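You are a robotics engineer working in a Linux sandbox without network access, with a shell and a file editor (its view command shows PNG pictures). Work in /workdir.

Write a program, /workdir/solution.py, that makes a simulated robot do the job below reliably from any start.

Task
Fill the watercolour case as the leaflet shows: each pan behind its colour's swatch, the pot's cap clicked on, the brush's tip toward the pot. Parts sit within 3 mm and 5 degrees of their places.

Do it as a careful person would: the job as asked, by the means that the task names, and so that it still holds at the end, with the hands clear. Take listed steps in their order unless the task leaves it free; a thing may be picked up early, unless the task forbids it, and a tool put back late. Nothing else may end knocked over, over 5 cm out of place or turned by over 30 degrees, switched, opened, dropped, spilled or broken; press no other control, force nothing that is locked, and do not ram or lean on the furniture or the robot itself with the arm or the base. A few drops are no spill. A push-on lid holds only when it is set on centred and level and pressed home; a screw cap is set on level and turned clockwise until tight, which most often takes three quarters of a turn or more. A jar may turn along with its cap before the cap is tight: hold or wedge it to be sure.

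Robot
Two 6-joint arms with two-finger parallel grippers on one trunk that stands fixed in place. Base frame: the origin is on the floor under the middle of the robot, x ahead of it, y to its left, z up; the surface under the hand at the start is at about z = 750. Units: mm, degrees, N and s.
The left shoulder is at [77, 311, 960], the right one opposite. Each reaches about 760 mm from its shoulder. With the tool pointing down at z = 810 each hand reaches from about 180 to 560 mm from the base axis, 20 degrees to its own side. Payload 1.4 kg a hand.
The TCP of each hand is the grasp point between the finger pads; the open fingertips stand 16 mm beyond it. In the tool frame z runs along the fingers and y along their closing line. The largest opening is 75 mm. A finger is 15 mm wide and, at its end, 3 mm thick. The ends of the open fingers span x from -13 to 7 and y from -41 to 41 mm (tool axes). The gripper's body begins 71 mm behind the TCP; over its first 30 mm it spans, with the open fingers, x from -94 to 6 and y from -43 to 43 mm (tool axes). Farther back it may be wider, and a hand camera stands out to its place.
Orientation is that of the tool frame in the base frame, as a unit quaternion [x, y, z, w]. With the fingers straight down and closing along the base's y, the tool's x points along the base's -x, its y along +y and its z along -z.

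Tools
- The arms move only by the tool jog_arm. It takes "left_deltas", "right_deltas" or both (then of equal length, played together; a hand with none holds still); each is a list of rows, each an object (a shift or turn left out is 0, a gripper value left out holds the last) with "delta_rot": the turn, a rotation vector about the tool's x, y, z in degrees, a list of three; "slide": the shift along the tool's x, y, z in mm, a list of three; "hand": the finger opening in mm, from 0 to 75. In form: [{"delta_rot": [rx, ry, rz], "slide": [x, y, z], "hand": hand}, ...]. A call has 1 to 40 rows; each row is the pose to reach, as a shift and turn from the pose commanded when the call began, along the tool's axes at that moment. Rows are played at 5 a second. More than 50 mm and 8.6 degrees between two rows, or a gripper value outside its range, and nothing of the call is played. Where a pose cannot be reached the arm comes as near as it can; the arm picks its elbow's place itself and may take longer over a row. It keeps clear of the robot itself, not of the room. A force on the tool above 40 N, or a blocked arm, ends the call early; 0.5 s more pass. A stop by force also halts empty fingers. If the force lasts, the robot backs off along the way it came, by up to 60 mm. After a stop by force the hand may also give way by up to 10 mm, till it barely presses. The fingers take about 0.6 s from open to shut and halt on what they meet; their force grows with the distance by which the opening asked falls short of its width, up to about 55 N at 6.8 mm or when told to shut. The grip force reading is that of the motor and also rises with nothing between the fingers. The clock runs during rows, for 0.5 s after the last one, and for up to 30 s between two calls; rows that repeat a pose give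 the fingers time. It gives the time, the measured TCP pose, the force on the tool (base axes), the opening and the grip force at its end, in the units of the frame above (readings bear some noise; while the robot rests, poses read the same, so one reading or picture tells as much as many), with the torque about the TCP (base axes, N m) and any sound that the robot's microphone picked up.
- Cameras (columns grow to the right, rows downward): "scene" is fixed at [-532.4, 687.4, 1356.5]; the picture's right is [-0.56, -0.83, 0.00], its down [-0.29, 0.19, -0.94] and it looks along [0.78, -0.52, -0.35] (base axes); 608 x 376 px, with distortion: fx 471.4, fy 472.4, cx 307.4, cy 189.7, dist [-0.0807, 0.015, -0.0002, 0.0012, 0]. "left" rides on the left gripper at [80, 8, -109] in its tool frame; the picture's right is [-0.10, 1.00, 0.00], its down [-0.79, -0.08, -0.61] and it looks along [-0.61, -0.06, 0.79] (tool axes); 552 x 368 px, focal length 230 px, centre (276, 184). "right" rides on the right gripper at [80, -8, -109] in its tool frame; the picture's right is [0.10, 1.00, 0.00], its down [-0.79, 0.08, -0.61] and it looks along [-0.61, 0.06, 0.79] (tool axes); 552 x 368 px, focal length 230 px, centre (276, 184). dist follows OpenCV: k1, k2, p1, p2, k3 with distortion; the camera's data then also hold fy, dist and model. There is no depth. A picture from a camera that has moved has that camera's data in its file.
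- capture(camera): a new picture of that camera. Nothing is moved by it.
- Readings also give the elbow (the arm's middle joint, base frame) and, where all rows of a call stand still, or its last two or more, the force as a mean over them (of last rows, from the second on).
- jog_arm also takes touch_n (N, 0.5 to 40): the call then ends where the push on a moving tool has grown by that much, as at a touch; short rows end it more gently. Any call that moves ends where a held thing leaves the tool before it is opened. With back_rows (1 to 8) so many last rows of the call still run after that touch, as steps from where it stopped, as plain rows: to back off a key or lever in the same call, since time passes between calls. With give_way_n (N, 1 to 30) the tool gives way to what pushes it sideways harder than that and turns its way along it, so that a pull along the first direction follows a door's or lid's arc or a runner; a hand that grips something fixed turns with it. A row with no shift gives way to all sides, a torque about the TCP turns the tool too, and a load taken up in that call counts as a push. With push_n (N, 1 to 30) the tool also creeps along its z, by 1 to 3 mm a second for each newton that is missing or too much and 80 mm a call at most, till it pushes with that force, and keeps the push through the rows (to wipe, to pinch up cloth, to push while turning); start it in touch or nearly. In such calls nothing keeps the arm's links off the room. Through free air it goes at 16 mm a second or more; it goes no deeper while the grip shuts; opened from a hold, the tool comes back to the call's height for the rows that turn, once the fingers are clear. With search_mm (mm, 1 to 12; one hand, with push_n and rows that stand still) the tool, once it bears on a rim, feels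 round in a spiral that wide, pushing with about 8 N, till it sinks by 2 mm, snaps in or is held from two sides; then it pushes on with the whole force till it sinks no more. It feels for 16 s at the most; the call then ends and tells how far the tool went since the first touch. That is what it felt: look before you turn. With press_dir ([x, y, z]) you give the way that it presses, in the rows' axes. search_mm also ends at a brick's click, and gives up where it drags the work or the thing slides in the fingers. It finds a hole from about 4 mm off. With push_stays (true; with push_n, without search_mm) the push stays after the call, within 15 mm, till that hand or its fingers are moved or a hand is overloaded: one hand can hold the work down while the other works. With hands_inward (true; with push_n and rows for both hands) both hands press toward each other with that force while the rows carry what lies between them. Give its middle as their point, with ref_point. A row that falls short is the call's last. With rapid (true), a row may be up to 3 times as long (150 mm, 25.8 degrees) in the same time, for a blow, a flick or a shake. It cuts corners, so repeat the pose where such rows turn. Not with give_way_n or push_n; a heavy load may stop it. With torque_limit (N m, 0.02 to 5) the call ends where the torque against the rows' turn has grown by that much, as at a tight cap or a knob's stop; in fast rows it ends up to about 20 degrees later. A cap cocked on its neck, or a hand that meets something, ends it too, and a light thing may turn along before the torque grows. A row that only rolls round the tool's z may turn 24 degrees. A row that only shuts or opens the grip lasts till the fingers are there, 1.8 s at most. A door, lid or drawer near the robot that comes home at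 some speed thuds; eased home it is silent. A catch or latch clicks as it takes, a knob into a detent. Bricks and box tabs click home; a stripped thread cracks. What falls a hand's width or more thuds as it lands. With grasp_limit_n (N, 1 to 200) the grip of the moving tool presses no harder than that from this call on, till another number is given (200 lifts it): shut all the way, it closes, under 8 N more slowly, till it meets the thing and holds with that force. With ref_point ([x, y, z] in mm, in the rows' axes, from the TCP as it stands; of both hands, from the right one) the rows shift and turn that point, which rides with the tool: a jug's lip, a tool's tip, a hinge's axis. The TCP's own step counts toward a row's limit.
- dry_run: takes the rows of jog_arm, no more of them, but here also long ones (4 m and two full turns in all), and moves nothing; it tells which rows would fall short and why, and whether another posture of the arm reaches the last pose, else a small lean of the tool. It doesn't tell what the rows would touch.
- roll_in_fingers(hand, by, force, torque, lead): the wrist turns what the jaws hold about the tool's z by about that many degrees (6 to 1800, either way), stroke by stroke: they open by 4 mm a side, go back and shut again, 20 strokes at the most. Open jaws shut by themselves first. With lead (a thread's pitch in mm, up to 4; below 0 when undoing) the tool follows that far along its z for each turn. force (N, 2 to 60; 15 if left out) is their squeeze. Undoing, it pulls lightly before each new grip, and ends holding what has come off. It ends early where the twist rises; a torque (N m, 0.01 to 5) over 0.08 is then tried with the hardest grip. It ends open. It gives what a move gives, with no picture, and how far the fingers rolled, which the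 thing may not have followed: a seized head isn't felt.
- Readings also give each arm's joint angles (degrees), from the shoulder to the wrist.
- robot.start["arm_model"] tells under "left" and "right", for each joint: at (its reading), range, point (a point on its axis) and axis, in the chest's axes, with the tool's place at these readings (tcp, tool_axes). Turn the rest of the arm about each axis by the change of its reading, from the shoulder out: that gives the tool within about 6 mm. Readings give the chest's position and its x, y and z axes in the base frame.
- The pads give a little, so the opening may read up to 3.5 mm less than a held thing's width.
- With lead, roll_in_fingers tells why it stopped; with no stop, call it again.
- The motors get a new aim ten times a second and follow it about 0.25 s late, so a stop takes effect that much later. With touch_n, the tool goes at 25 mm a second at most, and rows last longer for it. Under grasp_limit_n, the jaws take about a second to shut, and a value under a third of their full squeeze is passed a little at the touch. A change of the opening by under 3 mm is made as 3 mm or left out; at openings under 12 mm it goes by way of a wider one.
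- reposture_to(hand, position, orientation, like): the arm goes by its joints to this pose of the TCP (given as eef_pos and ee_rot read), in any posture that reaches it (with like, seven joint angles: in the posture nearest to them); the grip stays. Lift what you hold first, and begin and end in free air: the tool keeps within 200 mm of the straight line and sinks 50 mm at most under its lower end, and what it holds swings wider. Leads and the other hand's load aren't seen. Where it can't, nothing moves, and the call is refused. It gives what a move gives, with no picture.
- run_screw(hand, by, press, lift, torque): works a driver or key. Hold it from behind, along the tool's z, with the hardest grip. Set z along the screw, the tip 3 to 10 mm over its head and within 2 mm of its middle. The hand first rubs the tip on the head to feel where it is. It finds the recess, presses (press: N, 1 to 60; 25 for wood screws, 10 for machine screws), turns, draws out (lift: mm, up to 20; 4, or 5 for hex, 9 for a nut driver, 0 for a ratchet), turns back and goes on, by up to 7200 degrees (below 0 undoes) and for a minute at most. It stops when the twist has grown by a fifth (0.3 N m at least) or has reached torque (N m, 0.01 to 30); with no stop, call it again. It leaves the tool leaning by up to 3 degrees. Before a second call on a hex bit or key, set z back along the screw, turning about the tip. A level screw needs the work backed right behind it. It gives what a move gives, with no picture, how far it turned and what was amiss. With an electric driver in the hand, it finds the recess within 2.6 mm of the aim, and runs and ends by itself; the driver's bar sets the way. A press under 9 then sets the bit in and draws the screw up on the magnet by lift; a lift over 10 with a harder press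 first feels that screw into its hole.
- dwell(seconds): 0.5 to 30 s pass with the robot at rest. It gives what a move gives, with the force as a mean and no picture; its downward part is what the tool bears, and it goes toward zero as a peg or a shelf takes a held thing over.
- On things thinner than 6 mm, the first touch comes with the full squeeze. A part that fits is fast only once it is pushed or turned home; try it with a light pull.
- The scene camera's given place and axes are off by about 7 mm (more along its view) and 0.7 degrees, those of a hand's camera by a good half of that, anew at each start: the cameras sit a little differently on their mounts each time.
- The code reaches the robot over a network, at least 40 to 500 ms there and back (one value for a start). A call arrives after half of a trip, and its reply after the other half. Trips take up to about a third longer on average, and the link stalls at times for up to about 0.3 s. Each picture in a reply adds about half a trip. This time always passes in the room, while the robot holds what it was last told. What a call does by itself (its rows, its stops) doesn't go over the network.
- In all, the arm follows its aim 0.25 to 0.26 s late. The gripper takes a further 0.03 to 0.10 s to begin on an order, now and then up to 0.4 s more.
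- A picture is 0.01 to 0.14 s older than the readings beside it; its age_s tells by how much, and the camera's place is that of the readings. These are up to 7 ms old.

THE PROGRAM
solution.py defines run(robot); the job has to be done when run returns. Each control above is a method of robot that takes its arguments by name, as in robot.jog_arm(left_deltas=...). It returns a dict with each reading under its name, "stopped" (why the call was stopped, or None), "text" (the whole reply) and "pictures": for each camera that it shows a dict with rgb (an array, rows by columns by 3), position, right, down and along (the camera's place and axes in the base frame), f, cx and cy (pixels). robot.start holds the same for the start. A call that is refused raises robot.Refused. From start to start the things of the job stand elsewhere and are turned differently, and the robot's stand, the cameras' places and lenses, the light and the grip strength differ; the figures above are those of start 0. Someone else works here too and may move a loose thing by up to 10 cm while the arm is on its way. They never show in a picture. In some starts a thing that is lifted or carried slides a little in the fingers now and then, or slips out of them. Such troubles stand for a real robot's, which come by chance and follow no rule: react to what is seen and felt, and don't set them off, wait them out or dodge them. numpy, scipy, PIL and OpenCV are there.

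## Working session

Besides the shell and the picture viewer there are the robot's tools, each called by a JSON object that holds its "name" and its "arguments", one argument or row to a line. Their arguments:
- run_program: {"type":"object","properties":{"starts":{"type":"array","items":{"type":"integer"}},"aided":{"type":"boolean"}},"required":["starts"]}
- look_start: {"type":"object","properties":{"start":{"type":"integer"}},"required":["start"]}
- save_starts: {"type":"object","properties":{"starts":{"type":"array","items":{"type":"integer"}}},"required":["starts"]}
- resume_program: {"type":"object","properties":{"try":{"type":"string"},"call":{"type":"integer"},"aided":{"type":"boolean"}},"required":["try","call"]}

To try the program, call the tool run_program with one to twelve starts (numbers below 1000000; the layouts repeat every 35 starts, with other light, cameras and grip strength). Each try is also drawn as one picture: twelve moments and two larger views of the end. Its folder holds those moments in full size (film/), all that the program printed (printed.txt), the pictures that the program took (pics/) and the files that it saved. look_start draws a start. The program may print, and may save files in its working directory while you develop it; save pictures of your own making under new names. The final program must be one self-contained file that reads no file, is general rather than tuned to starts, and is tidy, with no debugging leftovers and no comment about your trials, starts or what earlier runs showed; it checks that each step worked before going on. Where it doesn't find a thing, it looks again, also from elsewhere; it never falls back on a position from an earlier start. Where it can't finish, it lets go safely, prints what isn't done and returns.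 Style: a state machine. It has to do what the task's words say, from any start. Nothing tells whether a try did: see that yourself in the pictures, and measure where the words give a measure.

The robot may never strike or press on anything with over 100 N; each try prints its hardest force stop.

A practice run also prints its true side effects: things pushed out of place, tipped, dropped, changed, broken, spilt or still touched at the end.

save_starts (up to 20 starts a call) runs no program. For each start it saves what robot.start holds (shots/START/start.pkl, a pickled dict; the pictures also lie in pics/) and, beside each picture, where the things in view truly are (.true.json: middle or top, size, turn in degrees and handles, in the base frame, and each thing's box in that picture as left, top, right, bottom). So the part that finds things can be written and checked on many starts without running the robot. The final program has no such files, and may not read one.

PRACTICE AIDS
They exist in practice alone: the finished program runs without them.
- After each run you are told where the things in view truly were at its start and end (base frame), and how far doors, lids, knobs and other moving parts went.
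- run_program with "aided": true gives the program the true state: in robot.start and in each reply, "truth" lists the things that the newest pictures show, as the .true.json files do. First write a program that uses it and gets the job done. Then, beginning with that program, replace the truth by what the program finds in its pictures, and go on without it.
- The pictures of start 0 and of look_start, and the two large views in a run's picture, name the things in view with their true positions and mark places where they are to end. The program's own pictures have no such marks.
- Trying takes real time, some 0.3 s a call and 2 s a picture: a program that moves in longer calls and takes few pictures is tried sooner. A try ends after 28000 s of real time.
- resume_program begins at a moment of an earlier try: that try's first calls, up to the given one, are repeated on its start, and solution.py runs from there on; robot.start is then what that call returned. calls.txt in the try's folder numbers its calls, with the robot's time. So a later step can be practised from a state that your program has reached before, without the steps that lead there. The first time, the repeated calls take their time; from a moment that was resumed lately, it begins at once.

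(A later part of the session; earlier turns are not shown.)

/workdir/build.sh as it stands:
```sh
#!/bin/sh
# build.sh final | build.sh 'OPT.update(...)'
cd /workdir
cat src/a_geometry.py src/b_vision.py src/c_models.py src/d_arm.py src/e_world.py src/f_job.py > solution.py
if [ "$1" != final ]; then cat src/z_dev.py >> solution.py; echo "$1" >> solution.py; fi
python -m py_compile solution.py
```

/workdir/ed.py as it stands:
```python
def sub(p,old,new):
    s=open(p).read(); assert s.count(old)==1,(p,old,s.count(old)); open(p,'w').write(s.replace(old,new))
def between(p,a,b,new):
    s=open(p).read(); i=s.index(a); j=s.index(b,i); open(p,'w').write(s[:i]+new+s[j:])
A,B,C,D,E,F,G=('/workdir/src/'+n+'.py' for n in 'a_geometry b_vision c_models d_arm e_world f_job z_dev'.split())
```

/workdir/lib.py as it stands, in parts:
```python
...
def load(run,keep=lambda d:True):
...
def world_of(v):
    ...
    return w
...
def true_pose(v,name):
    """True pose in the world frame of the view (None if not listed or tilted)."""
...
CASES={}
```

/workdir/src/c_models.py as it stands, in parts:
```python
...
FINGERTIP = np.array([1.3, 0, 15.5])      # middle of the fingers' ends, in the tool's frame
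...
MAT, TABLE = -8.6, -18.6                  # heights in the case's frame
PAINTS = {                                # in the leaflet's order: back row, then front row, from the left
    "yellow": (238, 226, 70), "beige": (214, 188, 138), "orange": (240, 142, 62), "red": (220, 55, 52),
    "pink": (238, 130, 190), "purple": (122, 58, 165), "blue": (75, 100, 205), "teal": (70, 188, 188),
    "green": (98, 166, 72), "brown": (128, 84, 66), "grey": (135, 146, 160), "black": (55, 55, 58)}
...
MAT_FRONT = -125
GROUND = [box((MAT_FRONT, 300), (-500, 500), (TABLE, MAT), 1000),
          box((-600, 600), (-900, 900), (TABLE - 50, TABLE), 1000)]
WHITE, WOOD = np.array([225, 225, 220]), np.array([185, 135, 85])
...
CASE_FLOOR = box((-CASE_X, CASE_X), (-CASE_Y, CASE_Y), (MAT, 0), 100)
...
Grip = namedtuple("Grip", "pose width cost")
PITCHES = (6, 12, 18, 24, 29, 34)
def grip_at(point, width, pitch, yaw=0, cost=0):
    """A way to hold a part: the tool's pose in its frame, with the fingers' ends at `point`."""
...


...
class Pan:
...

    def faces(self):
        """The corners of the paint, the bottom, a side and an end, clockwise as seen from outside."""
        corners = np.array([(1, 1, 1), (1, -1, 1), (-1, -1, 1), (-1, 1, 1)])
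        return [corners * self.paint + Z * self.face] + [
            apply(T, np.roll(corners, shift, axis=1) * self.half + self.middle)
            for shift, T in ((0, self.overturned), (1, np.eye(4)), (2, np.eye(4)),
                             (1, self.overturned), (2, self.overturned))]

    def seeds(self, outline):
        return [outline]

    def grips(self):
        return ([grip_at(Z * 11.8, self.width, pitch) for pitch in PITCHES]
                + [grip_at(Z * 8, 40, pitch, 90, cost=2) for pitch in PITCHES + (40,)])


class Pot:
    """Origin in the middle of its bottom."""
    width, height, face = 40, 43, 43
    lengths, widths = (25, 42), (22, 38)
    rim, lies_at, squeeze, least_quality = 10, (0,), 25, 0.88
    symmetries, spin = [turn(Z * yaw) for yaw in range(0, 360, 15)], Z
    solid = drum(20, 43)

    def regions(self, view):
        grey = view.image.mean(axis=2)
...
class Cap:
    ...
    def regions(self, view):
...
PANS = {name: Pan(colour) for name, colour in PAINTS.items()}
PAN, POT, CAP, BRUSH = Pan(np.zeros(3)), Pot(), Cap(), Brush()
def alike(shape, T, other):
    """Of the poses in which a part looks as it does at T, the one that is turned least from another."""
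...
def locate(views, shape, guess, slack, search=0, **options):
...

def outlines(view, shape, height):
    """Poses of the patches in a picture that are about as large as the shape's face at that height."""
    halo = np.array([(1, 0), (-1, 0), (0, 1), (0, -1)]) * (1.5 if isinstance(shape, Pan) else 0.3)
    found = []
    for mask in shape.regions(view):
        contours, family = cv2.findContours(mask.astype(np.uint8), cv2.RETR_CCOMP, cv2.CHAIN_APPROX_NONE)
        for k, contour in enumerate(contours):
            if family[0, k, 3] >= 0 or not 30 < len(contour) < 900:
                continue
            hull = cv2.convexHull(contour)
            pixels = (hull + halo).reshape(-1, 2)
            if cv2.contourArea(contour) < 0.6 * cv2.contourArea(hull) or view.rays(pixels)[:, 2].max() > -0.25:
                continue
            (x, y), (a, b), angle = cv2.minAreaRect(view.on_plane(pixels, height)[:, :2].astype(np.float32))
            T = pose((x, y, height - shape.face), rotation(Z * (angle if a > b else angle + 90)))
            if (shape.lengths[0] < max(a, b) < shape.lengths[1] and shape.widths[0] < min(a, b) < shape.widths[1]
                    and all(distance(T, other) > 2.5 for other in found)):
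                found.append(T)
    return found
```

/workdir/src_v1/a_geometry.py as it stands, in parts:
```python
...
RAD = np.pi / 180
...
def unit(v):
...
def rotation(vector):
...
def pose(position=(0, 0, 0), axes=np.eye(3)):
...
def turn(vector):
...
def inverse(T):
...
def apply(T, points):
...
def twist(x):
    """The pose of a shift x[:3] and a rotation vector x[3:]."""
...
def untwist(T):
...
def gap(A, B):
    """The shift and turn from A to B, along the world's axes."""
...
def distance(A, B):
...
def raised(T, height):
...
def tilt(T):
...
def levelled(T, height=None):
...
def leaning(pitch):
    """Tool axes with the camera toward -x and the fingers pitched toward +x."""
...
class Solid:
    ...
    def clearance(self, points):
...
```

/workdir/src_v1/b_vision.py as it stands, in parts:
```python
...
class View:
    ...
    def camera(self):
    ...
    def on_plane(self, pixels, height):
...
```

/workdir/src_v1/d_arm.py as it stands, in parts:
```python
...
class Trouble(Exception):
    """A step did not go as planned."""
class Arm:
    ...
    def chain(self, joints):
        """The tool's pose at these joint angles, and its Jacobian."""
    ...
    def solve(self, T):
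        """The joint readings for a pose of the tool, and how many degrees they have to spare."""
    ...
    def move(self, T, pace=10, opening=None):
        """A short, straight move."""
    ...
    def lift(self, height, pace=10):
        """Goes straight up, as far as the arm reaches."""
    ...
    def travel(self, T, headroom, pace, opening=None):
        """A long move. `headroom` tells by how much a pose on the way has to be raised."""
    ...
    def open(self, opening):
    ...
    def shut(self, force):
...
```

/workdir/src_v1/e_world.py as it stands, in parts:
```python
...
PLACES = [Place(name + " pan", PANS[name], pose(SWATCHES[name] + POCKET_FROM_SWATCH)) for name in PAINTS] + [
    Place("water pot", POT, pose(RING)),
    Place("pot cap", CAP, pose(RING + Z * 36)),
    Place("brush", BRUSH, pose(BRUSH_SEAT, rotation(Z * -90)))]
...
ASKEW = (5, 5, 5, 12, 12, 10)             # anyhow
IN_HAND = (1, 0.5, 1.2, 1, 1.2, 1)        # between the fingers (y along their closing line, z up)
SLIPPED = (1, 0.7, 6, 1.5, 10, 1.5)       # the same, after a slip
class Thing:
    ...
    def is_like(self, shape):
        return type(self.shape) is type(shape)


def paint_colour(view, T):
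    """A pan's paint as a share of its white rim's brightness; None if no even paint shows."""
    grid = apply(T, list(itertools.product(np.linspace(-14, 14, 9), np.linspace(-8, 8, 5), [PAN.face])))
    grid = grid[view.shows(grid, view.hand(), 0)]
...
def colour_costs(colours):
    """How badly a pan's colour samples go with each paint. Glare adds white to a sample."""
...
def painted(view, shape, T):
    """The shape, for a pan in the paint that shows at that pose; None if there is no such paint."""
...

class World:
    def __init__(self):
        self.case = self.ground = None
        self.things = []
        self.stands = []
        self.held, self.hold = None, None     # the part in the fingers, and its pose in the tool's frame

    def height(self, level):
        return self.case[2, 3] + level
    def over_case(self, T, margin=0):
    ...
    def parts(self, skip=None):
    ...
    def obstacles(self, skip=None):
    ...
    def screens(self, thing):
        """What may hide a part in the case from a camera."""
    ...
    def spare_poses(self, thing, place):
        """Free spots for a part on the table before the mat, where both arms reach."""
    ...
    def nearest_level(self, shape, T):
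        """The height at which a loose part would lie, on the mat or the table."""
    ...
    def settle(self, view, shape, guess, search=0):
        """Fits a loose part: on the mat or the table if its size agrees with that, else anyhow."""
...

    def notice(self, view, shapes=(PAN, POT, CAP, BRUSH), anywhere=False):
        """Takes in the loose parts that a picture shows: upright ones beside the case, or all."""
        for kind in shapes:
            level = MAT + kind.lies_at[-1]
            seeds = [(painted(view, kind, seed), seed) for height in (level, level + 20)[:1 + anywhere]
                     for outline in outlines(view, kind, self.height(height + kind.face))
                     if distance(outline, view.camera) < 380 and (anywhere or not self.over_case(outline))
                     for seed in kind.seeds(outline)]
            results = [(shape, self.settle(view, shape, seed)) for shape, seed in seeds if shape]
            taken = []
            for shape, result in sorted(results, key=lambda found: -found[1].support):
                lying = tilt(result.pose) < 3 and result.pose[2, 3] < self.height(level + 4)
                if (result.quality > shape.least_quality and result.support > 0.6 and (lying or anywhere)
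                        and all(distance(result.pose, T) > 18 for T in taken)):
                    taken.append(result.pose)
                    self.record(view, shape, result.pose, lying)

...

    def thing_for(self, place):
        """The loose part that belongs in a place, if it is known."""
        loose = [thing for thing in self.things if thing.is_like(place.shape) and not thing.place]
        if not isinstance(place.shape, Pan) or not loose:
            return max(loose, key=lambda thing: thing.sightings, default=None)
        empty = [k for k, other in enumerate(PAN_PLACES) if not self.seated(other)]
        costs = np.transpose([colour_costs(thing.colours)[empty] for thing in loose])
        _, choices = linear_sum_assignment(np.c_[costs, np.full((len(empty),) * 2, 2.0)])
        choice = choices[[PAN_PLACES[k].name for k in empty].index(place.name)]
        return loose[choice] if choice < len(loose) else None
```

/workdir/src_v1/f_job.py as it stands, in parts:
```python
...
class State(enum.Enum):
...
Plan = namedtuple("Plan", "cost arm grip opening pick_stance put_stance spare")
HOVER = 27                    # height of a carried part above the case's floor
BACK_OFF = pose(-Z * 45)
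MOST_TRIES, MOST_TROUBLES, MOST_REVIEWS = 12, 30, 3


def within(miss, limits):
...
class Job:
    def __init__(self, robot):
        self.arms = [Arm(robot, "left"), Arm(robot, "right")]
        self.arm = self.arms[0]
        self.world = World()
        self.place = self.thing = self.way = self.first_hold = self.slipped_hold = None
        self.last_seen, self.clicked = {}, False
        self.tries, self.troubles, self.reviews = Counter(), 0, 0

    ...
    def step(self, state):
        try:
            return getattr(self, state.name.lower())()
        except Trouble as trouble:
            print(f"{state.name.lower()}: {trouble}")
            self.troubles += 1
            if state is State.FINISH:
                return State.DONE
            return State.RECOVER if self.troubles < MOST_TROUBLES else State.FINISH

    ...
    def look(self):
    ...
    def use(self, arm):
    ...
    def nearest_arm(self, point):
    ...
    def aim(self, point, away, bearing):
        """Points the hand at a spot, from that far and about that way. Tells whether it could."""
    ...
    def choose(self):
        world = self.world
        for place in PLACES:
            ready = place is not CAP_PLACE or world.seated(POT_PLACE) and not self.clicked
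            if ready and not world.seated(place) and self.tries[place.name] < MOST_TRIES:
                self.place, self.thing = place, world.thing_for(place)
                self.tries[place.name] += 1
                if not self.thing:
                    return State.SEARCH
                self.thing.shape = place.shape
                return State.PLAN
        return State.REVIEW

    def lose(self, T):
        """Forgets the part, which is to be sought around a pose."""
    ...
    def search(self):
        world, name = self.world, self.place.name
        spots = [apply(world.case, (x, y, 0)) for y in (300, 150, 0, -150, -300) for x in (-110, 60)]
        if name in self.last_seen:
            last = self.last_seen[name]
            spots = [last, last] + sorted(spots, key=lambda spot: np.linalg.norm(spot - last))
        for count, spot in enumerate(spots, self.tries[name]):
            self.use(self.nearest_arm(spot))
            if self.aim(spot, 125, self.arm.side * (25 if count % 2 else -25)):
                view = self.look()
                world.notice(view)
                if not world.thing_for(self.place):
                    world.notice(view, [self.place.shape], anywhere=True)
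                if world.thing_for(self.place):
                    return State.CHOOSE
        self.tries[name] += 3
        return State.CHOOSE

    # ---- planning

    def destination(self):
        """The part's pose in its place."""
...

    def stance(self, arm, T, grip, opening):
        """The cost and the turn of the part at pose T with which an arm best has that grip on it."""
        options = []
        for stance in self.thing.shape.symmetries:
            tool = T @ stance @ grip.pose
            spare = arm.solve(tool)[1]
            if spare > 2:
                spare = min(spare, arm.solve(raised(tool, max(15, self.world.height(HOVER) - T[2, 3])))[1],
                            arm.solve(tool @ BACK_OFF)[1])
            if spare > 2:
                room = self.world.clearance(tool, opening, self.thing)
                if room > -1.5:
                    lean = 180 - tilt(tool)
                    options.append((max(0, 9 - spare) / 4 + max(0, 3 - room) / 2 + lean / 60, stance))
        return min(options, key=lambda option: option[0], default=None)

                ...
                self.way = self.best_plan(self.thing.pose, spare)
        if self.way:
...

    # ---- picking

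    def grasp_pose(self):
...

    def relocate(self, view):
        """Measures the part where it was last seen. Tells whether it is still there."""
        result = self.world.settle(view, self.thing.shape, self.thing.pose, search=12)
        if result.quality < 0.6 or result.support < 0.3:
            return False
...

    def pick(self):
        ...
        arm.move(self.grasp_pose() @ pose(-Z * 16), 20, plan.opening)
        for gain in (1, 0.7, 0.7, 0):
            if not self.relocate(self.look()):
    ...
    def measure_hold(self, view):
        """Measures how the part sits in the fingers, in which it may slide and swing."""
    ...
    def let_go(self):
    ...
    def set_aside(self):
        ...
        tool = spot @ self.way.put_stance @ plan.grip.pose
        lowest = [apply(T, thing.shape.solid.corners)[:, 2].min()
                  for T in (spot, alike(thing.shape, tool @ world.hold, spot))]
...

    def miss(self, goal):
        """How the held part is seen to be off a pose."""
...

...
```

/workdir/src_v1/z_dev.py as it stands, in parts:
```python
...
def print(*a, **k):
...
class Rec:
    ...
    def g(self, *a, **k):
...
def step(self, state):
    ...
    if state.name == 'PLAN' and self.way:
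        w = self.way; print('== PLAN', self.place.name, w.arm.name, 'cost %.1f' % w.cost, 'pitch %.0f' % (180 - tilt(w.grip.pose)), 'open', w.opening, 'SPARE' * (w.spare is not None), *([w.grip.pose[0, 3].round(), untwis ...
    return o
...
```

```bash
cd /workdir && grep -A12 "PICK water pot" runs/013_start22/log.txt | cut -c1-170; grep -A9 "PICK water pot" runs/015_start75/log.txt | cut -c1-170;  grep -B1 -A9 "PICK blue pan" runs/014_start18/log.txt | cut -c1-170
```

```text
== PICK water pot #433 t 640.4
   #435 none q0.80 s0.04 reloc [88.7 -219.1 -8.5 6.1] t1 q0.96/0.83 fz-8.4 miss [-0.6 -4.3 46.1] err[-1.4 -3.9 -0.4]
   #437 none q0.71 s0.02 reloc [87.9 -220.7 -8.9 6.1] t1 q0.94/0.76 fz-8.9 miss [2.9 -2.4 17.8] err[-2.2 -5.3 -0.8]
   #439 none q0.66 s0.02 reloc [88.5 -220.9 -9.3 6.1] t1 q0.99/0.82 fz-9.4 miss [0.2 0.6 0.7] err[-1.5 -5.6 -1.2]
   #441 none q0.72 s0.02 hold [0.2 0.5 -0.3] q0.93/0.76 w 39.3 err[-1.6 -5.3 -1.2]
== PUT water pot #442 t 658.6
   #444 A2.3 q0.93 s0.34 hold [0.5 0.2 -0.3] q0.82/0.73 at [-2.6 0.9 25.4 0.3 0.5 0.1] err[-0.7 -0.4 -0.5]
   #446 A0.6 q0.92 s0.33 hold [0.8 0.2 -0.4] q0.88/0.76 at [0.3 0.9 14.5 0.3 -0.4 0.0] err[-0.1 -0.5 -0.4]
   #448 A0.3 q0.93 s0.34 hold [0.8 0.2 -0.4] q0.88/0.75 at [0.7 0.9 14.5 0.3 -0.5 0.0] err[-0.8 -0.4 -0.4]
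   #450 A0.7 q0.93 s0.33 hold [0.8 0.2 -0.4] q0.85/0.74 at [0.7 0.7 13.5 0.2 -0.5 0.1] err[-0.7 -0.6 -0.4]
   #452 A0.5 q0.93 s0.34 SLIP [5.1 -1.0 -0.8] q0.90/0.82 at [-5.3 -0.9 12.1 -0.2 0.1 0.1] err[-4.6 -0.9 1.2]
   #454 A0.6 q0.93 s0.32 hold [5.3 -1.0 -0.8] q0.92/0.76 at [-0.1 0.2 14.7 -0.2 -0.4 0.1] err[-4.5 -0.9 0.8]
   #456 A2.7 q0.92 s0.30 hold [5.2 -1.0 -0.8] q0.90/0.77 at [-0.3 -0.2 10.9 -0.3 -0.3 0.1] err[-4.7 -1.2 1.0]
--
== PICK water pot #480 t 696.5
   #483 A4.3 q0.79 s0.14 reloc [-160.0 50.7 -18.6 -1.1] t0 q1.00/0.75 fz-19.2 miss [7.9 -4.0 44.7] err[2.0 -1.3 0.5]
   #485 A1.2 q0.81 s0.15 reloc [-161.9 54.9 -22.5 -1.1] t2 q1.00/0.81 fz-22.4 miss [-1.7 0.7 21.1] err[0.0 2.2 -3.4]
   #487 A1.9 q0.81 s0.12 reloc [-161.5 56.7 -23.8 -1.1] t3 q1.00/0.77 fz-23.9 miss [-2.4 -0.7 -0.2] err[0.1 3.8 -4.7]
   #489 A1.1 q0.80 s0.13 reloc [-161.4 56.6 -24.3 -1.1] t3 q1.00/0.79 fz-24.4 miss [-1.8 -1.0 -2.2] err[0.1 3.7 -5.2]
   #491 A0.2 q0.82 s0.13 reloc [-155.2 46.7 -19.1 -1.1] t0 q0.76/0.65 fz-24.2 miss [7.1 1.6 -9.2] err[6.8 -5.3 0.0]
   #493 A0.5 q0.82 s0.13 SLIP [3.0 0.1 -0.6] q0.99/0.72 w 39.1 err[2.4 2.8 -5.1]
== PUT water pot #494 t 720.6
   #497 A2.7 q0.88 s0.38 hold [2.6 -0.5 0.4] q0.85/0.72 at [-1.2 4.1 29.9 0.5 -1.2 0.4] err[-1.8 -1.3 1.0]
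   #499 A0.3 q0.91 s0.35 hold [3.3 -0.2 -0.4] q0.97/0.79 at [-0.9 -0.2 12.6 0.0 0.4 -0.1] err[-3.1 -0.4 0.7]
   #501 A0.1 q0.90 s0.35 hold [3.2 -0.2 -0.4] q0.96/0.79 at [0.1 0.1 12.5 -0.1 0.4 -0.1] err[-2.0 -1.1 0.6]
   #503 A0.8 q0.91 s0.33 hold [3.4 -0.2 -0.5] q0.96/0.79 at [-2.2 -1.1 1.4 -0.3 0.9 -0.2] err[-2.2 -1.2 1.5]
== CHECK water pot #506 t 737.2
== PICK water pot #354 t 633.1
   #358 none q0.94 s0.03 reloc [87.7 -217.7 -8.2 90.0] t0 q0.94/0.78 fz-7.9 miss [2.9 -2.4 44.3] err[-2.4 -2.7 -0.1]
   #360 none q0.69 s0.02 reloc [88.0 -220.5 -8.6 90.0] t1 q1.00/0.80 fz-8.4 miss [-1.8 -2.6 17.6] err[-2.2 -5.2 -0.5]
   #362 none q0.81 s0.02 reloc [88.3 -219.9 -8.3 90.0] t1 q1.00/0.81 fz-8.3 miss [-2.0 1.5 -2.2] err[-1.8 -4.7 -0.2]
   #364 none q0.83 s0.02 reloc [88.0 -219.6 -8.8 90.0] t1 q1.00/0.77 fz-8.8 miss [2.3 -0.3 0.5] err[-2.2 -4.5 -0.7]
   #366 none q0.88 s0.02 reloc [87.4 -218.0 -7.9 90.0] t0 q1.00/0.78 fz-8.0 miss [-0.5 1.1 -2.2] err[-2.7 -2.8 0.2]
   #368 none q0.88 s0.02 hold [1.1 -2.2 -0.4] q1.00/0.80 w 38.9 err[-2.5 -2.9 -0.3]
== PUT water pot #369 t 671.0
   #371 A1.2 q0.90 s0.34 hold [0.5 -2.3 0.2] q0.92/0.77 at [-0.1 1.6 27.6 0.0 -0.4 -0.4] err[-1.5 0.4 0.7]
   #373 A1.5 q0.91 s0.33 hold [0.8 -2.3 -0.1] q0.99/0.79 at [-0.2 1.3 14.9 0.1 -0.1 0.3] err[-1.5 0.0 1.0]
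== PLAN blue pan left cost 2.7 pitch 18 open 41  cpu 0.9
== PICK blue pan #206 t 317.9
   #210 none q0.47 s0.02 reloc [-3.6 255.3 -11.2 61.9] t0 q1.00/0.90 fz-11.9 miss [-2.9 3.5 51.5] err[-2.6 3.4 -2.6]
   #212 none q0.69 s0.01 RELOC FAILED [-3.6 255.3 -11.2 61.9] t0 q1.00/0.90 fz-11.2 miss [-0.3 -1.6 16.0] err[-66.6 -31.6 -2.6]
pick: the part has gone
== RECOVER blue pan #212 t 333.5
== PLAN blue pan left cost 2.7 pitch 18 open 41  cpu 0.9
== PICK blue pan #213 t 335.9
   #215 none q0.59 s0.03 RELOC FAILED [-3.6 255.3 -11.2 61.9] t0 q0.00/0.00 fz-11.2 miss [0.8 0.8 46.4] err[-66.6 -31.6 -2.6]
== SEARCH blue pan #215 t 338.7
   #217 A3.6 q0.84 s0.27
== PLAN blue pan left cost 5.2 pitch 24 open 54 SPARE cpu 2.6
== PICK blue pan #217 t 343.2
   #219 A4.4 q0.86 s0.43 reloc [63.7 289.5 -7.4 61.4] t0 q0.93/0.80 fz-5.9 miss [4.9 4.6 46.1] err[0.6 2.5 1.2]
   #221 A1.3 q0.87 s0.29 reloc [63.1 288.5 -7.4 61.6] t0 q1.00/0.87 fz-6.9 miss [0.8 -0.9 15.4] err[0.1 1.5 1.2]
   #223 A2.2 q0.96 s0.20 reloc [63.9 286.6 -7.8 61.2] t0 q1.00/0.88 fz-7.6 miss [-0.2 -1.3 0.7] err[0.9 -0.4 0.8]
   #225 A0.8 q0.96 s0.16 hold [0.1 -0.7 -0.3] q1.00/0.89 w 39.6 err[0.2 0.1 -0.1]
== SET_ASIDE blue pan #226 t 361.0
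   #233 A2.9 q0.81 s0.40 reloc [-154.1 157.6 -18.6 0.2] t0 q1.00/0.89 fz-18.6 err[-0.1 0.6 0.0]
== PLAN blue pan right cost 0.9 pitch 6 open 41  cpu 0.7
== PICK blue pan #233 t 372.6
   #238 A1.3 q0.81 s0.34 reloc [-154.2 157.4 -18.4 0.3] t0 q1.00/0.91 fz-18.1 miss [-0.4 -0.9 47.7] err[-0.2 0.4 0.2]
   #240 A1.4 q0.84 s0.28 reloc [-153.8 157.3 -18.8 0.2] t0 q1.00/0.89 fz-19.0 miss [0.0 -1.3 17.2] err[0.2 0.3 -0.2]
   #242 A0.9 q0.86 s0.23 reloc [-154.5 157.1 -18.4 0.5] t0 q0.84/0.78 fz-17.6 miss [-0.3 1.4 -0.5] err[-0.5 0.1 0.2]
   #244 A0.8 q0.87 s0.23 hold [0.1 -1.3 1.1] q0.96/0.82 w 26.4 err[-1.7 0.0 1.1]
== PUT blue pan #245 t 396.3
   #247 A1.2 q0.94 s0.63 hold [0.0 -0.8 0.7] q0.91/0.83 at [1.6 -1.6 28.2 0.1 -0.4 0.1] err[0.5 0.5 -0.2]
   #249 A1.0 q0.92 s0.56 hold [0.2 -0.8 0.4] q0.96/0.80 at [-0.4 -1.4 9.7 -0.4 0.4 -0.1] err[-0.3 -0.2 -0.7]
   #251 A0.3 q0.92 s0.56 hold [0.1 -0.6 0.4] q0.99/0.84 at [0.8 0.5 8.1 -0.3 0.2 0.1] err[-0.1 -0.3 -0.3]
   #253 A0.0 q0.92 s0.57 hold [0.1 -0.6 0.4] q0.96/0.83 at [0.8 0.6 8.0 -0.3 0.2 0.1] err[-0.2 -0.3 -0.4]
```

```bash
cd /workdir && python - <<'EOF'
from ed import *
# ---- models
between(C,'    def faces(self):','    def seeds(self, outline)','''    def faces(self):
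        """The corners of each kind of face, clockwise as seen from outside."""
        corners = np.array([(1, 1, 1), (1, -1, 1), (-1, -1, 1), (-1, 1, 1)])
        faces = [np.roll(corners, shift, axis=1) * self.half + self.middle for shift in range(3)]
        faces = [corners * self.paint + Z * self.face] + faces[1:] + [apply(self.overturned, face) for face in faces]
        return [np.roll(face, first, axis=0) for face in faces for first in (0, 1)]

''')
sub(C,'''                + [grip_at(Z * 8, 40, pitch, 90, cost=2) for pitch in PITCHES + (40,)])
''','''                + [grip_at(Z * 8, 40, pitch, 90, cost=2) for pitch in PITCHES + (40,)])

    def turning_grips(self):
        """Grips from all sides, to roll a pan about its length or its width."""
        return [Grip(pose(self.middle) @ turn(Z * yaw) @ leaning(pitch) @ pose(2 * Z - FINGERTIP), width, 0)
                for yaw, width in ((90, 40), (0, self.width)) for pitch in range(0, 360, 8)]

    def turning_poses(self):
        """Ways to set a pan down, the best first: it then tips onto its bottom, its side, its end or its paint."""
        rolls = [X * 0, X * 15, Y * 20, X * 30, Y * 35, X * 42, Y * 50, X * 90, X * 102, X * 114, Y * 90, X * 180]
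        return [turn(Z * 90 * (roll[1] == 0)) @ turn(sign * roll) for roll in rolls for sign in (1, -1)]
''')
i=open(C).read().index('def outlines(')
s=open(C).read()[:i]+'''def underside(shape, T):
    return apply(T, shape.solid.corners)[:, 2].min()


def patches(view, shape):
    """The outlines, in pixels, of the patches in a picture that might be a face of the shape."""
    halo = np.array([(1, 0), (-1, 0), (0, 1), (0, -1)]) * (1.5 if isinstance(shape, Pan) else 0.3)
    for mask in shape.regions(view):
        contours, family = cv2.findContours(mask.astype(np.uint8), cv2.RETR_CCOMP, cv2.CHAIN_APPROX_NONE)
        for k, contour in enumerate(contours):
            if family[0, k, 3] < 0 and 30 < len(contour) < 900:
                hull = cv2.convexHull((cv2.convexHull(contour) + halo).reshape(-1, 2).astype(np.float32))[:, 0]
                if (cv2.contourArea(contour) > 0.6 * cv2.contourArea(cv2.convexHull(contour))
                        and view.rays(hull)[:, 2].max() < -0.25):
                    yield hull


def outlines(view, shape, height):
    """Poses of the patches in a picture that are about as large as the shape's face at that height."""
    found = []
    for pixels in patches(view, shape):
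        (x, y), (a, b), angle = cv2.minAreaRect(view.on_plane(pixels, height)[:, :2].astype(np.float32))
        T = pose((x, y, height - shape.face), rotation(Z * (angle if a > b else angle + 90)))
        if (shape.lengths[0] < max(a, b) < shape.lengths[1] and shape.widths[0] < min(a, b) < shape.widths[1]
                and all(distance(T, other) > 2.5 for other in found)):
            found.append(T)
    return found


def corner_rays(view):
    """The rays to the corners of each four-cornered patch in a picture, clockwise."""
    rays = []
    for hull in patches(view, PAN):
        quad = cv2.approxPolyN(hull, 4).reshape(-1, 2).astype(np.float32)
        area = cv2.contourArea(quad, oriented=True)
        if len(quad) == 4 and cv2.contourArea(hull) > 0.85 * abs(area):
            rays.append(view.rays(quad if area > 0 else quad[::-1]))
    return np.reshape(rays, (-1, 4, 3))


def tumbled_poses(first, second):
    """Poses of a pan at which one of its faces would lie on a patch that two pictures show."""
    def sides(corners):
        return np.linalg.norm(corners - np.roll(corners, 1, axis=-2), axis=-1)

    ours, theirs = corner_rays(first)[:, None], corner_rays(second)
    theirs = np.concatenate([np.roll(theirs, k, axis=1) for k in range(4)])
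    eye, base, across = first.camera[:3, 3], gap(first.camera, second.camera)[:3], np.cross(ours, theirs)
    ranges = (np.cross(base, theirs) * across).sum(axis=-1) / (np.square(across).sum(axis=-1) + 1e-9)
    quads = (eye + ours * ranges[..., None])[(np.abs(unit(across) @ base) < 4).all(axis=-1)]
    for face in PAN.faces():
        for quad in quads[(np.abs(sides(quads) - sides(face)) < 6).all(axis=-1)]:
            axes, miss = Rotation.align_vectors(quad - quad.mean(axis=0), face - face.mean(axis=0))
            if miss < 8:
                yield pose(quad.mean(axis=0), axes.as_matrix()) @ pose(-face.mean(axis=0))
'''
open(C,'w').write(s)
# ---- world
sub(E,'''IN_HAND = ''','''TUMBLED = (10, 10, 0.8, 3, 3, 10)         # on its side or its top, at a known height (along the world's axes)
IN_HAND = ''')
sub(E,'''        return type(self.shape) is type(shape)
''','''        return type(self.shape) is type(shape)

    @property
    def tumbled(self):
        return self.is_like(PAN) and tilt(self.pose) > 35
''')
between(E,'    def notice(self','    def thing_for','''    def candidates(self, view, kind, levels, anywhere):
        """Fits of a kind of part to the patches in a picture, each with the part's shape."""
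        seeds = [(painted(view, kind, seed), seed) for level in levels
                 for outline in outlines(view, kind, self.height(level + kind.face))
                 if distance(outline, view.camera) < 380 and (anywhere or not self.over_case(outline))
                 for seed in kind.seeds(outline)]
        return [(shape, self.settle(view, shape, seed)) for shape, seed in seeds if shape]

    def notice(self, view):
        """Takes in the parts that a picture shows standing upright beside the case."""
        for kind in (PAN, POT, CAP, BRUSH):
            level, taken = MAT + kind.lies_at[-1], []
            for shape, result in sorted(self.candidates(view, kind, [level], False), key=lambda c: -c[1].support):
                T = result.pose
                if (result.quality > shape.least_quality and result.support > 0.6 and tilt(T) < 3
                        and T[2, 3] < self.height(level + 4) and all(distance(T, other) > 18 for other in taken)):
                    taken.append(T)
                    self.record(view, shape, levelled(T, self.nearest_level(shape, T)))

    def record(self, view, shape, T):
        colours = [paint_colour(view, T)] if isinstance(shape, Pan) else []
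        if colours and colours[0] is None:
            return
        thing = next((t for t in self.things if t.is_like(shape) and distance(t.pose, T) < 18), None)
        if thing is None:
            thing = Thing(shape, T)
            self.things.append(thing)
        if not thing.place:
            thing.pose = alike(shape, T, thing.pose)
            thing.sightings += 1
            thing.colours += colours
        if shape is BRUSH and T[2, 3] > self.height(MAT + 12) and not self.stands:
            self.stands = [(T, solid) for solid in BRUSH.stands]

    def has_room(self, T, overlap):
        """Whether a pan might lie at that pose."""
        points = apply(T, np.vstack([PAN.solid.corners, PAN.middle]))
        solids = [(self.ground, solid) for solid in GROUND] + [(self.case, CASE_FLOOR)] + self.parts()
        return (points[:, 2].min() < self.height(30)
                and all(solid.clearance(apply(inverse(P), points)).min() > -overlap for P, solid in solids))

    def discover(self, views, shape):
        """Takes in parts of a shape however and wherever they lie, if two pictures agree on them."""
        is_pan = isinstance(shape, Pan)
        if is_pan:
            seeds = [T for T in tumbled_poses(*views) if self.has_room(T, 7)]
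        else:
            seeds = [result.pose for view in views for _, result in self.candidates(view, shape, (0, 20), True)]
        results = [locate(views, shape, T, ASKEW, reaches=(6, 4, 3, 2, 2), screens=self.screens(None)) for T in seeds]
        for result in sorted(results, key=lambda result: -result.score):
            if result.quality < 0.65 or result.support < 1.2:
                continue
            thing = Thing(shape, result.pose)
            if not is_pan:
                return self.things.append(thing)
            thing.colours = tumbled_colours(views, shape, result.pose)
            if thing.colours and self.has_room(result.pose, 3):
                self.things.append(thing)

''')
sub(E,'''class World:''','''def tumbled_colours(views, shape, T):
    """Colour samples for a pan at a pose; none if the pictures gainsay the pose. A pan that shows
    its bottom is taken to have the shape's paint, until it is turned over."""
    colours = []
    for view in views:
        rise = unit(apply(inverse(T), view.camera[:3, 3]) - PAN.middle)[2]
        colour = paint_colour(view, T if rise > 0 else T @ PAN.overturned)
        if rise > 0.2 and colour is not None and colour.min() < 0.8:
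            colours.append(colour)
        elif rise < -0.2:
            if colour is not None and (colour.min() < 0.5 or np.ptp(colour) > 0.15):
                return []
            colours.append(1 - shape.off_paint / WHITE)
    return colours


class World:''')
# ---- job
between(F,'        for count, spot in enumerate(spots','        self.tries[name] += 3','''        for count, spot in enumerate(spots, self.tries[name]):
            self.use(self.nearest_arm(spot))
            views = []
            for bearing in (-25, 25):
                if self.aim(spot, 125, self.arm.side * (bearing - 12 * (count % 3))):
                    views.append(self.look())
                    world.notice(views[-1])
                    if world.thing_for(self.place):
                        return State.CHOOSE
            if len(views) == 2 and distance(views[0].camera, views[1].camera) > 30:
                world.discover(views, self.place.shape)
                if world.thing_for(self.place):
                    return State.CHOOSE
''')
between(F,'    def stance(self','    # ---- picking','''    def stance(self, arm, T, grip, opening, least_room=TIGHT):
        """The cost and the turn of the part at pose T with which an arm best has that grip on it."""
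        options, rise = [], max(15, self.world.height(HOVER) - T[2, 3])
        for stance in self.thing.shape.symmetries:
            tool = T @ stance @ grip.pose
            lean = 180 - tilt(tool)
            spare = arm.solve(tool)[1] if lean < 62 else 0
            if spare > 2:
                spare = min(spare, arm.solve(raised(tool, rise))[1], arm.solve(tool @ BACK_OFF)[1])
            if spare > 2:
                room = self.world.clearance(tool, opening, self.thing)
                if room > least_room:
                    options.append((max(0, 9 - spare) / 4 + max(0, 3 - room) / 2 + lean / 60, stance))
        return min(options, key=lambda option: option[0], default=None)

    def best_plan(self, grips, source, spare, least_room):
        """The best way to take the part from a pose to its place, or to a spare spot."""
        plans = []
        for arm, grip in itertools.product(self.arms, grips):
            put = self.stance(arm, self.destination() if spare is None else spare, grip, grip.width)
            for play in (14, 8, 3) if put else ():
                pick = self.stance(arm, source, grip, grip.width + play, least_room)
                if pick:
                    cost = grip.cost + pick[0] + put[0] + (14 - play) / 8
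                    plans.append(Plan(cost, arm, grip, grip.width + play, pick[1], put[1], spare))
                    break
        return min(plans, key=lambda plan: plan.cost, default=None)

    def plans(self, least_room, shunned):
        """Ways to go on with the part, the best first: straight to its place, by a spare spot, or by turning it."""
        world, thing, shape = self.world, self.thing, self.thing.shape
        spares = world.spare_poses(thing, self.place)
        if not thing.tumbled:
            grips = [grip for grip in shape.grips() if grip.width != shunned]
            fitting = [grip for grip in shape.grips() if grip.width == shape.width]
            if shape.width != shunned:
                yield self.best_plan(fitting, thing.pose, None, least_room)
            for spare in spares[:4]:
                if self.best_plan(fitting, spare, None, least_room):
                    yield self.best_plan(grips, thing.pose, spare, least_room)
        if thing.is_like(PAN) and tilt(thing.pose) > 8:
            grips = [grip for grip in PAN.turning_grips() if 180 - tilt(thing.pose @ grip.pose) < 50]
            for T in PAN.turning_poses():
                for spare in spares[:2] + spares[-1:] if tilt(T) < tilt(thing.pose) + 10 else ():
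                    yield self.best_plan(grips, thing.pose, raised(spare @ T, -underside(PAN, T)), least_room)

    def plan(self):
        plans = itertools.chain(self.plans(ROOMY, self.blocked.get(self.place.name)), self.plans(TIGHT, None))
        self.way = next(filter(None, plans), None)
        if self.way:
            return State.PICK
        print(f"no way to take the {self.place.name}")
        self.lose(self.thing.pose)
        self.tries[self.place.name] += 2
        return State.CHOOSE

''')
sub(F,'''BACK_OFF = pose(-Z * 45)
MOST_TRIES, MOST_TROUBLES, MOST_REVIEWS = 12, 30, 3''','''BACK_OFF = pose(-Z * 45)
ROOMY, TIGHT = 0.5, -1.5      # least room between the hand and other things
MOST_TRIES, MOST_TROUBLES, MOST_REVIEWS = 16, 12, 3''')
sub(F,'''self.last_seen, self.clicked = {}, False''','''self.last_seen, self.blocked, self.clicked = {}, {}, False''')
sub(F,'''        except Trouble as trouble:''','''        except (Trouble, ValueError, cv2.error) as trouble:''')
sub(F,'''        world = self.world
        for place in PLACES:
            ready =''','''        world, self.troubles = self.world, 0
        for place in PLACES:
            ready =''')
sub(F,'''        result = self.world.settle(view, self.thing.shape, self.thing.pose, search=12)
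''','''        shape, T = self.thing.shape, self.thing.pose
        if self.thing.tumbled:
            result = locate([view], shape, T, TUMBLED, search=12, pivot=pose(apply(T, shape.middle)))
        else:
            result = self.world.settle(view, shape, T, search=12)
''')
between(F,'        for gain in (1, 0.7, 0.7, 0):','    def grips(self)','''        failure = self.grasp()
        if failure:
            self.lose(thing.pose)
            raise Trouble(failure)
        world.held, world.hold = thing, inverse(arm.tool) @ thing.pose @ plan.pick_stance
        world.hold[1, 3] = 0
        self.first_hold, self.slipped_hold, arm.heard_snap = world.hold, world.hold, False
        self.blocked.pop(self.place.name, None)
        if not thing.tumbled:
            self.measure_hold(self.look())
        arm.lift(max(15, world.height(HOVER) - underside(thing.shape, thing.pose)))
        return State.PUT if plan.spare is None else State.SET_ASIDE

    def grasp(self):
        """Brings the fingers round the part by sight and shuts them. Tells what went wrong, if anything."""
        arm = self.arm
        for gain in (1, 0.7, 0.7, 0):
            if not self.relocate(self.look()):
                return "the part has gone"
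            miss = untwist(inverse(arm.tool) @ self.grasp_pose())
            if not gain or within(miss, (2, 1.5, 1.5, 2, 3, 2)):
                break
            arm.move(arm.tool @ twist(gain * miss))
        if miss[2] > 2.8:
            self.blocked[self.place.name] = self.way.grip.width
            return "something is in the fingers' way"
        arm.shut(self.thing.shape.squeeze)
        return None if self.grips() else "the fingers did not close on the part"

''')
between(F,'        lowest = [apply(T','    def miss(self','''        sag = underside(thing.shape, spot) - underside(thing.shape, alike(thing.shape, tool @ world.hold, spot))
        tool, turned = raised(tool, sag - 0.5), thing.tumbled or tilt(spot) > 8
        self.travel(raised(tool, 25))
        self.look()
        arm.move(tool, 6)
        self.let_go()
        if turned or not self.relocate(self.look()):
            self.lose(thing.pose)
        return State.CHOOSE

''')
EOF
sed -i 's/^# ---- *$//' src/*.py; ./build.sh pass
cat > tmp/d2.py <<'EOF'
exec(open('/workdir/lib.py').read())
def centre(v,t):
    c=CASES[v.run]; C=pose((*c['centre'][:2],768.6),rotation(Z*(c['yaw']+90)))
    return apply(v.d['case']@inverse(C),t['centre'])
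P={'016_start80':[(75,79,'yellow'),(75,81,'yellow'),(232,393,'orange'),(280,393,'orange')],'016_start81':[(54,56,'yellow'),(56,58,'yellow'),(143,181,'yellow'),(181,183,'orange'),(225,486,'red'),(225,503,'red'),(443,456,'purple'),(443,536,'purple'),(536,538,'teal'),(538,553,'teal')]}
for run,pairs in P.items():
    V=load(run,lambda d:any(d['n'] in p for p in pairs))
    for a,b,name in pairs:
        va,vb=V[a],V[b]; true_pose(va,'brush'); w=world_of(va); w.held=None
        tr={t['name']:(centre(va,t),t) for v in (va,vb) for t in v.truth if 'pan' in t['name']}
        w.things=[t for t in w.things if t.place or not t.is_like(PAN) or (not w.over_case(t.pose) and tilt(t.pose)<3)]; n=len(w.things)
        t0=time.time(); w.discover([va,vb],PANS[name]); print(run,a,b,name,'t',tr[name+' paint pan'][1]['tilt'],'base %.0f'%distance(va.camera,vb.camera),'%.1fs'%(time.time()-t0))
        for r in w.things[n:]:
            c=apply(r.pose,Z*9); k=min(tr,key=lambda k:np.linalg.norm(tr[k][0]-c)); e=np.linalg.norm(tr[k][0]-c); cc=colour_costs(r.colours)
            print('     tilt%4.0f'%tilt(r.pose),list(PAINTS)[cc.argmin()],'%.2f'%cc.min(),'%s t%d err %.1f'%(k,tr[k][1]['tilt'],e) if e<8 else 'PHANTOM')
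EOF
OMP_NUM_THREADS=1 timeout 550 python tmp/d2.py 2>&1 | head -90
```

```text
016_start80 75 79 yellow t 20 base 167 0.4s
     tilt  21 yellow 0.42 yellow paint pan t20 err 1.5
016_start80 75 81 yellow t 20 base 197 0.1s
016_start80 232 393 orange t 180 base 61 0.3s
     tilt 177 orange 0.00 orange paint pan t180 err 2.2
016_start80 280 393 orange t 180 base 55 0.1s
016_start81 54 56 yellow t 20 base 119 1.1s
     tilt  22 yellow 0.82 yellow paint pan t20 err 0.7
016_start81 56 58 yellow t 20 base 78 0.6s
     tilt  21 yellow 0.82 yellow paint pan t20 err 0.6
016_start81 143 181 yellow t 0 base 139 1.0s
016_start81 181 183 orange t 0 base 66 1.2s
     tilt   1 orange 0.53 orange paint pan t0 err 0.9
016_start81 225 486 red t 180 base 54 1.4s
     tilt  86 red 0.00 PHANTOM
016_start81 225 503 red t 180 base 71 1.0s
016_start81 443 456 purple t 19 base 35 0.4s
     tilt  19 purple 0.35 purple paint pan t19 err 1.4
016_start81 443 536 purple t 19 base 106 0.8s
016_start81 536 538 teal t 55 base 100 1.5s
     tilt  20 purple 0.41 purple paint pan t19 err 0.3
     tilt  57 teal 0.29 teal paint pan t55 err 1.3
016_start81 538 553 teal t 55 base 80 0.8s
     tilt  55 teal 0.49 teal paint pan t55 err 0.9
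     tilt  19 purple 0.80 purple paint pan t19 err 1.0
```

```bash
cd /workdir && python - <<'EOF'
from ed import *
sub(F,'''                    break
        return min(plans''','''        return min(plans''')
between(F,'''            grips = [grip for grip in PAN.turning_grips()''','''            for T in PAN.turning''','''            grips = PAN.turning_grips()
''')
EOF
cat > tmp/d4.py <<'EOF'
exec(open('/workdir/lib.py').read())
import builtins
rng=np.random.default_rng(int(sys.argv[1]))
class Rb: pass
for run in sys.argv[2:]:
    start,LOG=pickle.load(open(f'/workdir/runs/{run}/rec.pkl','rb')); rb=Rb(); rb.start=start
    VS=[d for d in pickle.load(open(f'/workdir/runs/{run}/views.pkl','rb')) if d['state']=='put' and 'pan' in d['place']]
    for trial in range(7):
        d=VS[rng.integers(len(VS))]; v=Rb(); v.d=d; j=Job(rb); w=j.world=world_of(v); th=j.thing=w.held; w.held=None; w.stands=[(T,s) for T in d['stands'] for s in BRUSH.stands]
        j.place=next(p for p in PLACES if p.name==d['place']); src=th.pose; w.things.remove(th)
        while True:
            s=rng.uniform(0,1); p=src[:3,3]*(1-s)+s*j.destination()[:3,3]+rng.normal(0,15,3); R=turn(Z*rng.uniform(0,360))@turn([X*90,X*180,X*90,Y*90][rng.integers(4)])
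            T=pose((p[0],p[1],0))@R; loc=apply(inverse(w.case),apply(T,PAN.middle)); lev=5 if w.over_case(T) else MAT if loc[0]>MAT_FRONT else TABLE
            T=raised(T,w.height(lev)-underside(PAN,T))
            if min(s.clearance(apply(inverse(P)@T,PAN.solid.skin)).min() for P,s in w.obstacles())>-0.5: break
        th.pose=T; w.things.append(th); out='%s %s t%3.0f:'%(run[9:],apply(T,PAN.middle).round(),tilt(T))
        for step in range(6):
            t0=time.time(); way=next(filter(None,itertools.chain(j.plans(ROOMY,None),j.plans(TIGHT,None))),None)
            if not way: out+=' NO WAY %.0fs'%(time.time()-t0); break
            if way.spare is None: out+=' PUT'; break
            a=th.pose@way.pick_stance@way.grip.pose; b=way.spare@way.put_stance@way.grip.pose; sg=lambda T:np.sign(T[2,0]) 
            out+=' [%s w%d %+.0f>%+.0f t%.0f %.0fs]'%(way.arm.name[0],way.grip.width,sg(a)*(180-tilt(a)),sg(b)*(180-tilt(b)),tilt(way.spare),time.time()-t0)
            S=way.spare; ax=X if abs(S[2,0])<0.01 else Y; ang=np.arctan2(S[2,1],S[2,2])/RAD if ax is X else -np.arctan2(S[2,0],S[2,2])/RAD; rest=0 if abs(ang)<56 else 180 if abs(ang)>123 else 90*np.sign(ang)
            S=S@turn(ax*(rest-ang)); th.pose=raised(S,w.height(TABLE)-underside(PAN,S))
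        print(out,flush=True)
EOF
(OMP_NUM_THREADS=1 timeout 550 python tmp/d4.py 1 015_start71 014_start17 > tmp/o1.txt 2>&1 &  OMP_NUM_THREADS=1 timeout 550 python tmp/d4.py 2 014_start18 014_start31 > tmp/o2.txt 2>&1; wait); cat tmp/o1.txt tmp/o2.txt
```

```text
71 [532. 103. 790.] t 90: [l w40 -10>+38 t42 40s] PUT
71 [557.  17. 790.] t 90: [l w40 -30>-30 t90 50s] [l w40 +2>-46 t42 43s] PUT
71 [596.  76. 790.] t 90: [l w40 -38>-38 t90 55s] [l w40 +2>-46 t42 48s] PUT
71 [ 584. -173.  783.] t 90: [r w27 -50>+40 t0 3s] PUT
71 [580. 173. 777.] t 90: [l w40 -22>-22 t90 54s] [l w40 +2>-46 t42 45s] PUT
71 [517. -61. 790.] t 90: [r w40 -14>-14 t90 59s] [l w40 +2>-46 t42 46s] PUT
71 [550. -15. 797.] t 90: [l w27 -42>+28 t20 18s] PUT
17 [498. -25. 782.] t 90: [r w40 +50>-40 t0 2s] PUT
18 [ 432. -393.  777.] t180: [r w40 -52>+26 t102 49s] [l w40 +34>-41 t15 7s] PUT
18 [444. 121. 782.] t 90: [l w40 +2>+2 t90 54s] [l w40 +10>-38 t42 45s] PUT
18 [ 470. -191.  791.] t180: [l w40 -52>+38 t90 52s] [r w40 +18>-42 t30 24s] PUT
18 [457.  17. 782.] t 90: [l w40 -50>+40 t0 4s] PUT
18 [ 545. -327.  777.] t180: [r w40 +36>-42 t102 56s] [l w40 +10>-38 t42 40s] PUT
18 [ 496. -357.  777.] t180: [r w40 +28>-38 t114 53s] [l w40 +10>-38 t42 43s] PUT
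18 [448.  81. 777.] t180: [l w40 +36>-42 t102 52s] [l w40 +10>-38 t42 44s] PUT
31 [550. 200. 785.] t 90: [l w27 +42>-48 t0 1s] PUT
```

```bash
cd /workdir && python - <<'EOF'
from ed import *
sub(F,'''            grips = PAN.turning_grips()
''','''            grips = [grip for grip in PAN.turning_grips()
                     if any(self.stance(arm, thing.pose, grip, grip.width + 3, least_room) for arm in self.arms)]
''')
sub(F,'if lean < 62 else 0','if lean < STEEPEST else 0')
sub(F,'''ROOMY, TIGHT''','''STEEPEST = 49                 # lean of the hand
ROOMY, TIGHT''')
sub(C,'''[X * 0, X * 15, Y * 20, X * 30, Y * 35, X * 42, Y * 50, X * 90, X * 102, X * 114, Y * 90, X * 180]''','''[X * 30, Y * 35, X * 0, X * 42, Y * 50, X * 105, X * 114, X * 90, Y * 90, X * 180]''')
EOF
(OMP_NUM_THREADS=1 timeout 550 python tmp/d4.py 1 015_start71 014_start17 > tmp/o1.txt 2>&1 &  OMP_NUM_THREADS=1 timeout 550 python tmp/d4.py 2 014_start18 014_start31 > tmp/o2.txt 2>&1; wait); cat tmp/o1.txt tmp/o2.txt
```

```text
71 [532. 103. 790.] t 90: [l w40 -10>+38 t42 0s] PUT
71 [557.  17. 790.] t 90: [l w40 -30>-30 t90 1s] [l w40 +2>-46 t42 1s] PUT
71 [596.  76. 790.] t 90: [l w40 -38>-38 t90 0s] [l w40 +2>-46 t42 0s] PUT
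71 [ 584. -173.  783.] t 90: [r w27 -42>+13 t35 1s] PUT
71 [580. 173. 777.] t 90: [l w40 -22>-22 t90 1s] [l w40 +2>-46 t42 0s] PUT
71 [517. -61. 790.] t 90: [r w40 -14>-14 t90 1s] [l w40 +2>-46 t42 0s] PUT
71 [550. -15. 797.] t 90: [l w27 -42>+13 t35 1s] PUT
17 [498. -25. 782.] t 90: [r w40 +42>-18 t30 1s] PUT
17 [538. -27. 782.] t 90: [r w40 -30>-30 t90 1s] [l w40 +2>-46 t42 0s] PUT
17 [543. 307. 775.] t 90: [l w27 +26>-29 t35 1s] PUT
17 [ 559. -243.  775.] t 90: [r w27 +10>-45 t35 0s] PUT
17 [ 547. -233.  775.] t 90: [r w27 -6>-46 t50 0s] PUT
17 [534. 185. 775.] t 90: [l w27 -18>+37 t35 1s] PUT
17 [578.   1. 777.] t180: [l w40 -28>+38 t114 1s] [r w40 +18>-42 t30 0s] PUT
18 [ 432. -393.  777.] t180: [r w40 -44>+31 t105 1s] [l w40 +34>-26 t30 1s] PUT
18 [444. 121. 782.] t 90: [l w40 +2>+2 t90 1s] [l w40 +10>-38 t42 0s] PUT
18 [ 470. -191.  791.] t180: [l w40 -44>+31 t105 1s] [r w40 +18>-42 t30 1s] PUT
18 [457.  17. 782.] t 90: [r w40 +42>-18 t30 1s] PUT
18 [ 545. -327.  777.] t180: [r w40 +36>-39 t105 1s] [l w40 +10>-38 t42 0s] PUT
18 [ 496. -357.  777.] t180: [r w40 +28>-47 t105 1s] [l w40 +10>-38 t42 0s] PUT
18 [448.  81. 777.] t180: [l w40 +36>-39 t105 1s] [l w40 +10>-38 t42 1s] PUT
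31 [550. 200. 785.] t 90: [l w27 +42>-13 t35 1s] PUT
31 [513.  -8. 799.] t 90: [l w27 -22>-22 t90 1s] [l w27 +10>-45 t35 0s] PUT
31 [ 534. -240.  778.] t 90: [r w40 +18>-42 t30 0s] PUT
31 [405.  42. 774.] t180: [r w40 +36>-39 t105 1s] [l w40 +2>-46 t42 1s] PUT
31 [460. -36. 792.] t 90: [l w40 -26>+34 t30 1s] PUT
31 [492. 222. 785.] t 90: [l w27 -18>+37 t35 0s] PUT
31 [407.  15. 778.] t 90: [r w40 -34>+26 t30 1s] PUT
```

```bash
cd /workdir && cat >> src/z_dev.py <<'EOF'
# test scene: some pans are first set down gently on their side, end or top
_plans = Job.plans
def plans(self, least_room, shunned):
    todo = OPT.get('lay', {}).get(self.place.name.split()[0])
    if todo:
        roll, th = np.array(todo[0], float), self.thing
        grips = [g for g in PAN.turning_grips() if any(self.stance(a, th.pose, g, g.width + 3, least_room) for a in self.arms)]
        for spare in self.world.spare_poses(th, self.place):
            for sign in (1, -1):
                T = turn(Z * (90 * (roll[1] == 0) + OPT.get('yaw', 20))) @ turn(sign * roll)
                w = self.best_plan(grips, th.pose, raised(spare @ T, -underside(PAN, T)), least_room)
                if w: todo.pop(0); print(' ! LAYING', self.place.name, roll); yield w; return
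        todo.clear(); print(' ! cannot lay')
    yield from _plans(self, least_room, shunned)
Job.plans = plans
EOF
python - <<'EOF'
from ed import *
sub(G,"'SPARE' * (w.spare is not None),","'' if w.spare is None else 'SPARE t%.0f>%.0f w%d' % (tilt(self.thing.pose), tilt(w.spare), w.grip.width),")
EOF
./build.sh 'OPT.update(only=["yellow","beige","orange"],lay=dict(yellow=[(72,0,0)],beige=[(72,0,0),(150,0,0)],orange=[(0,78,0)]))'
```

```text
(no output)
```

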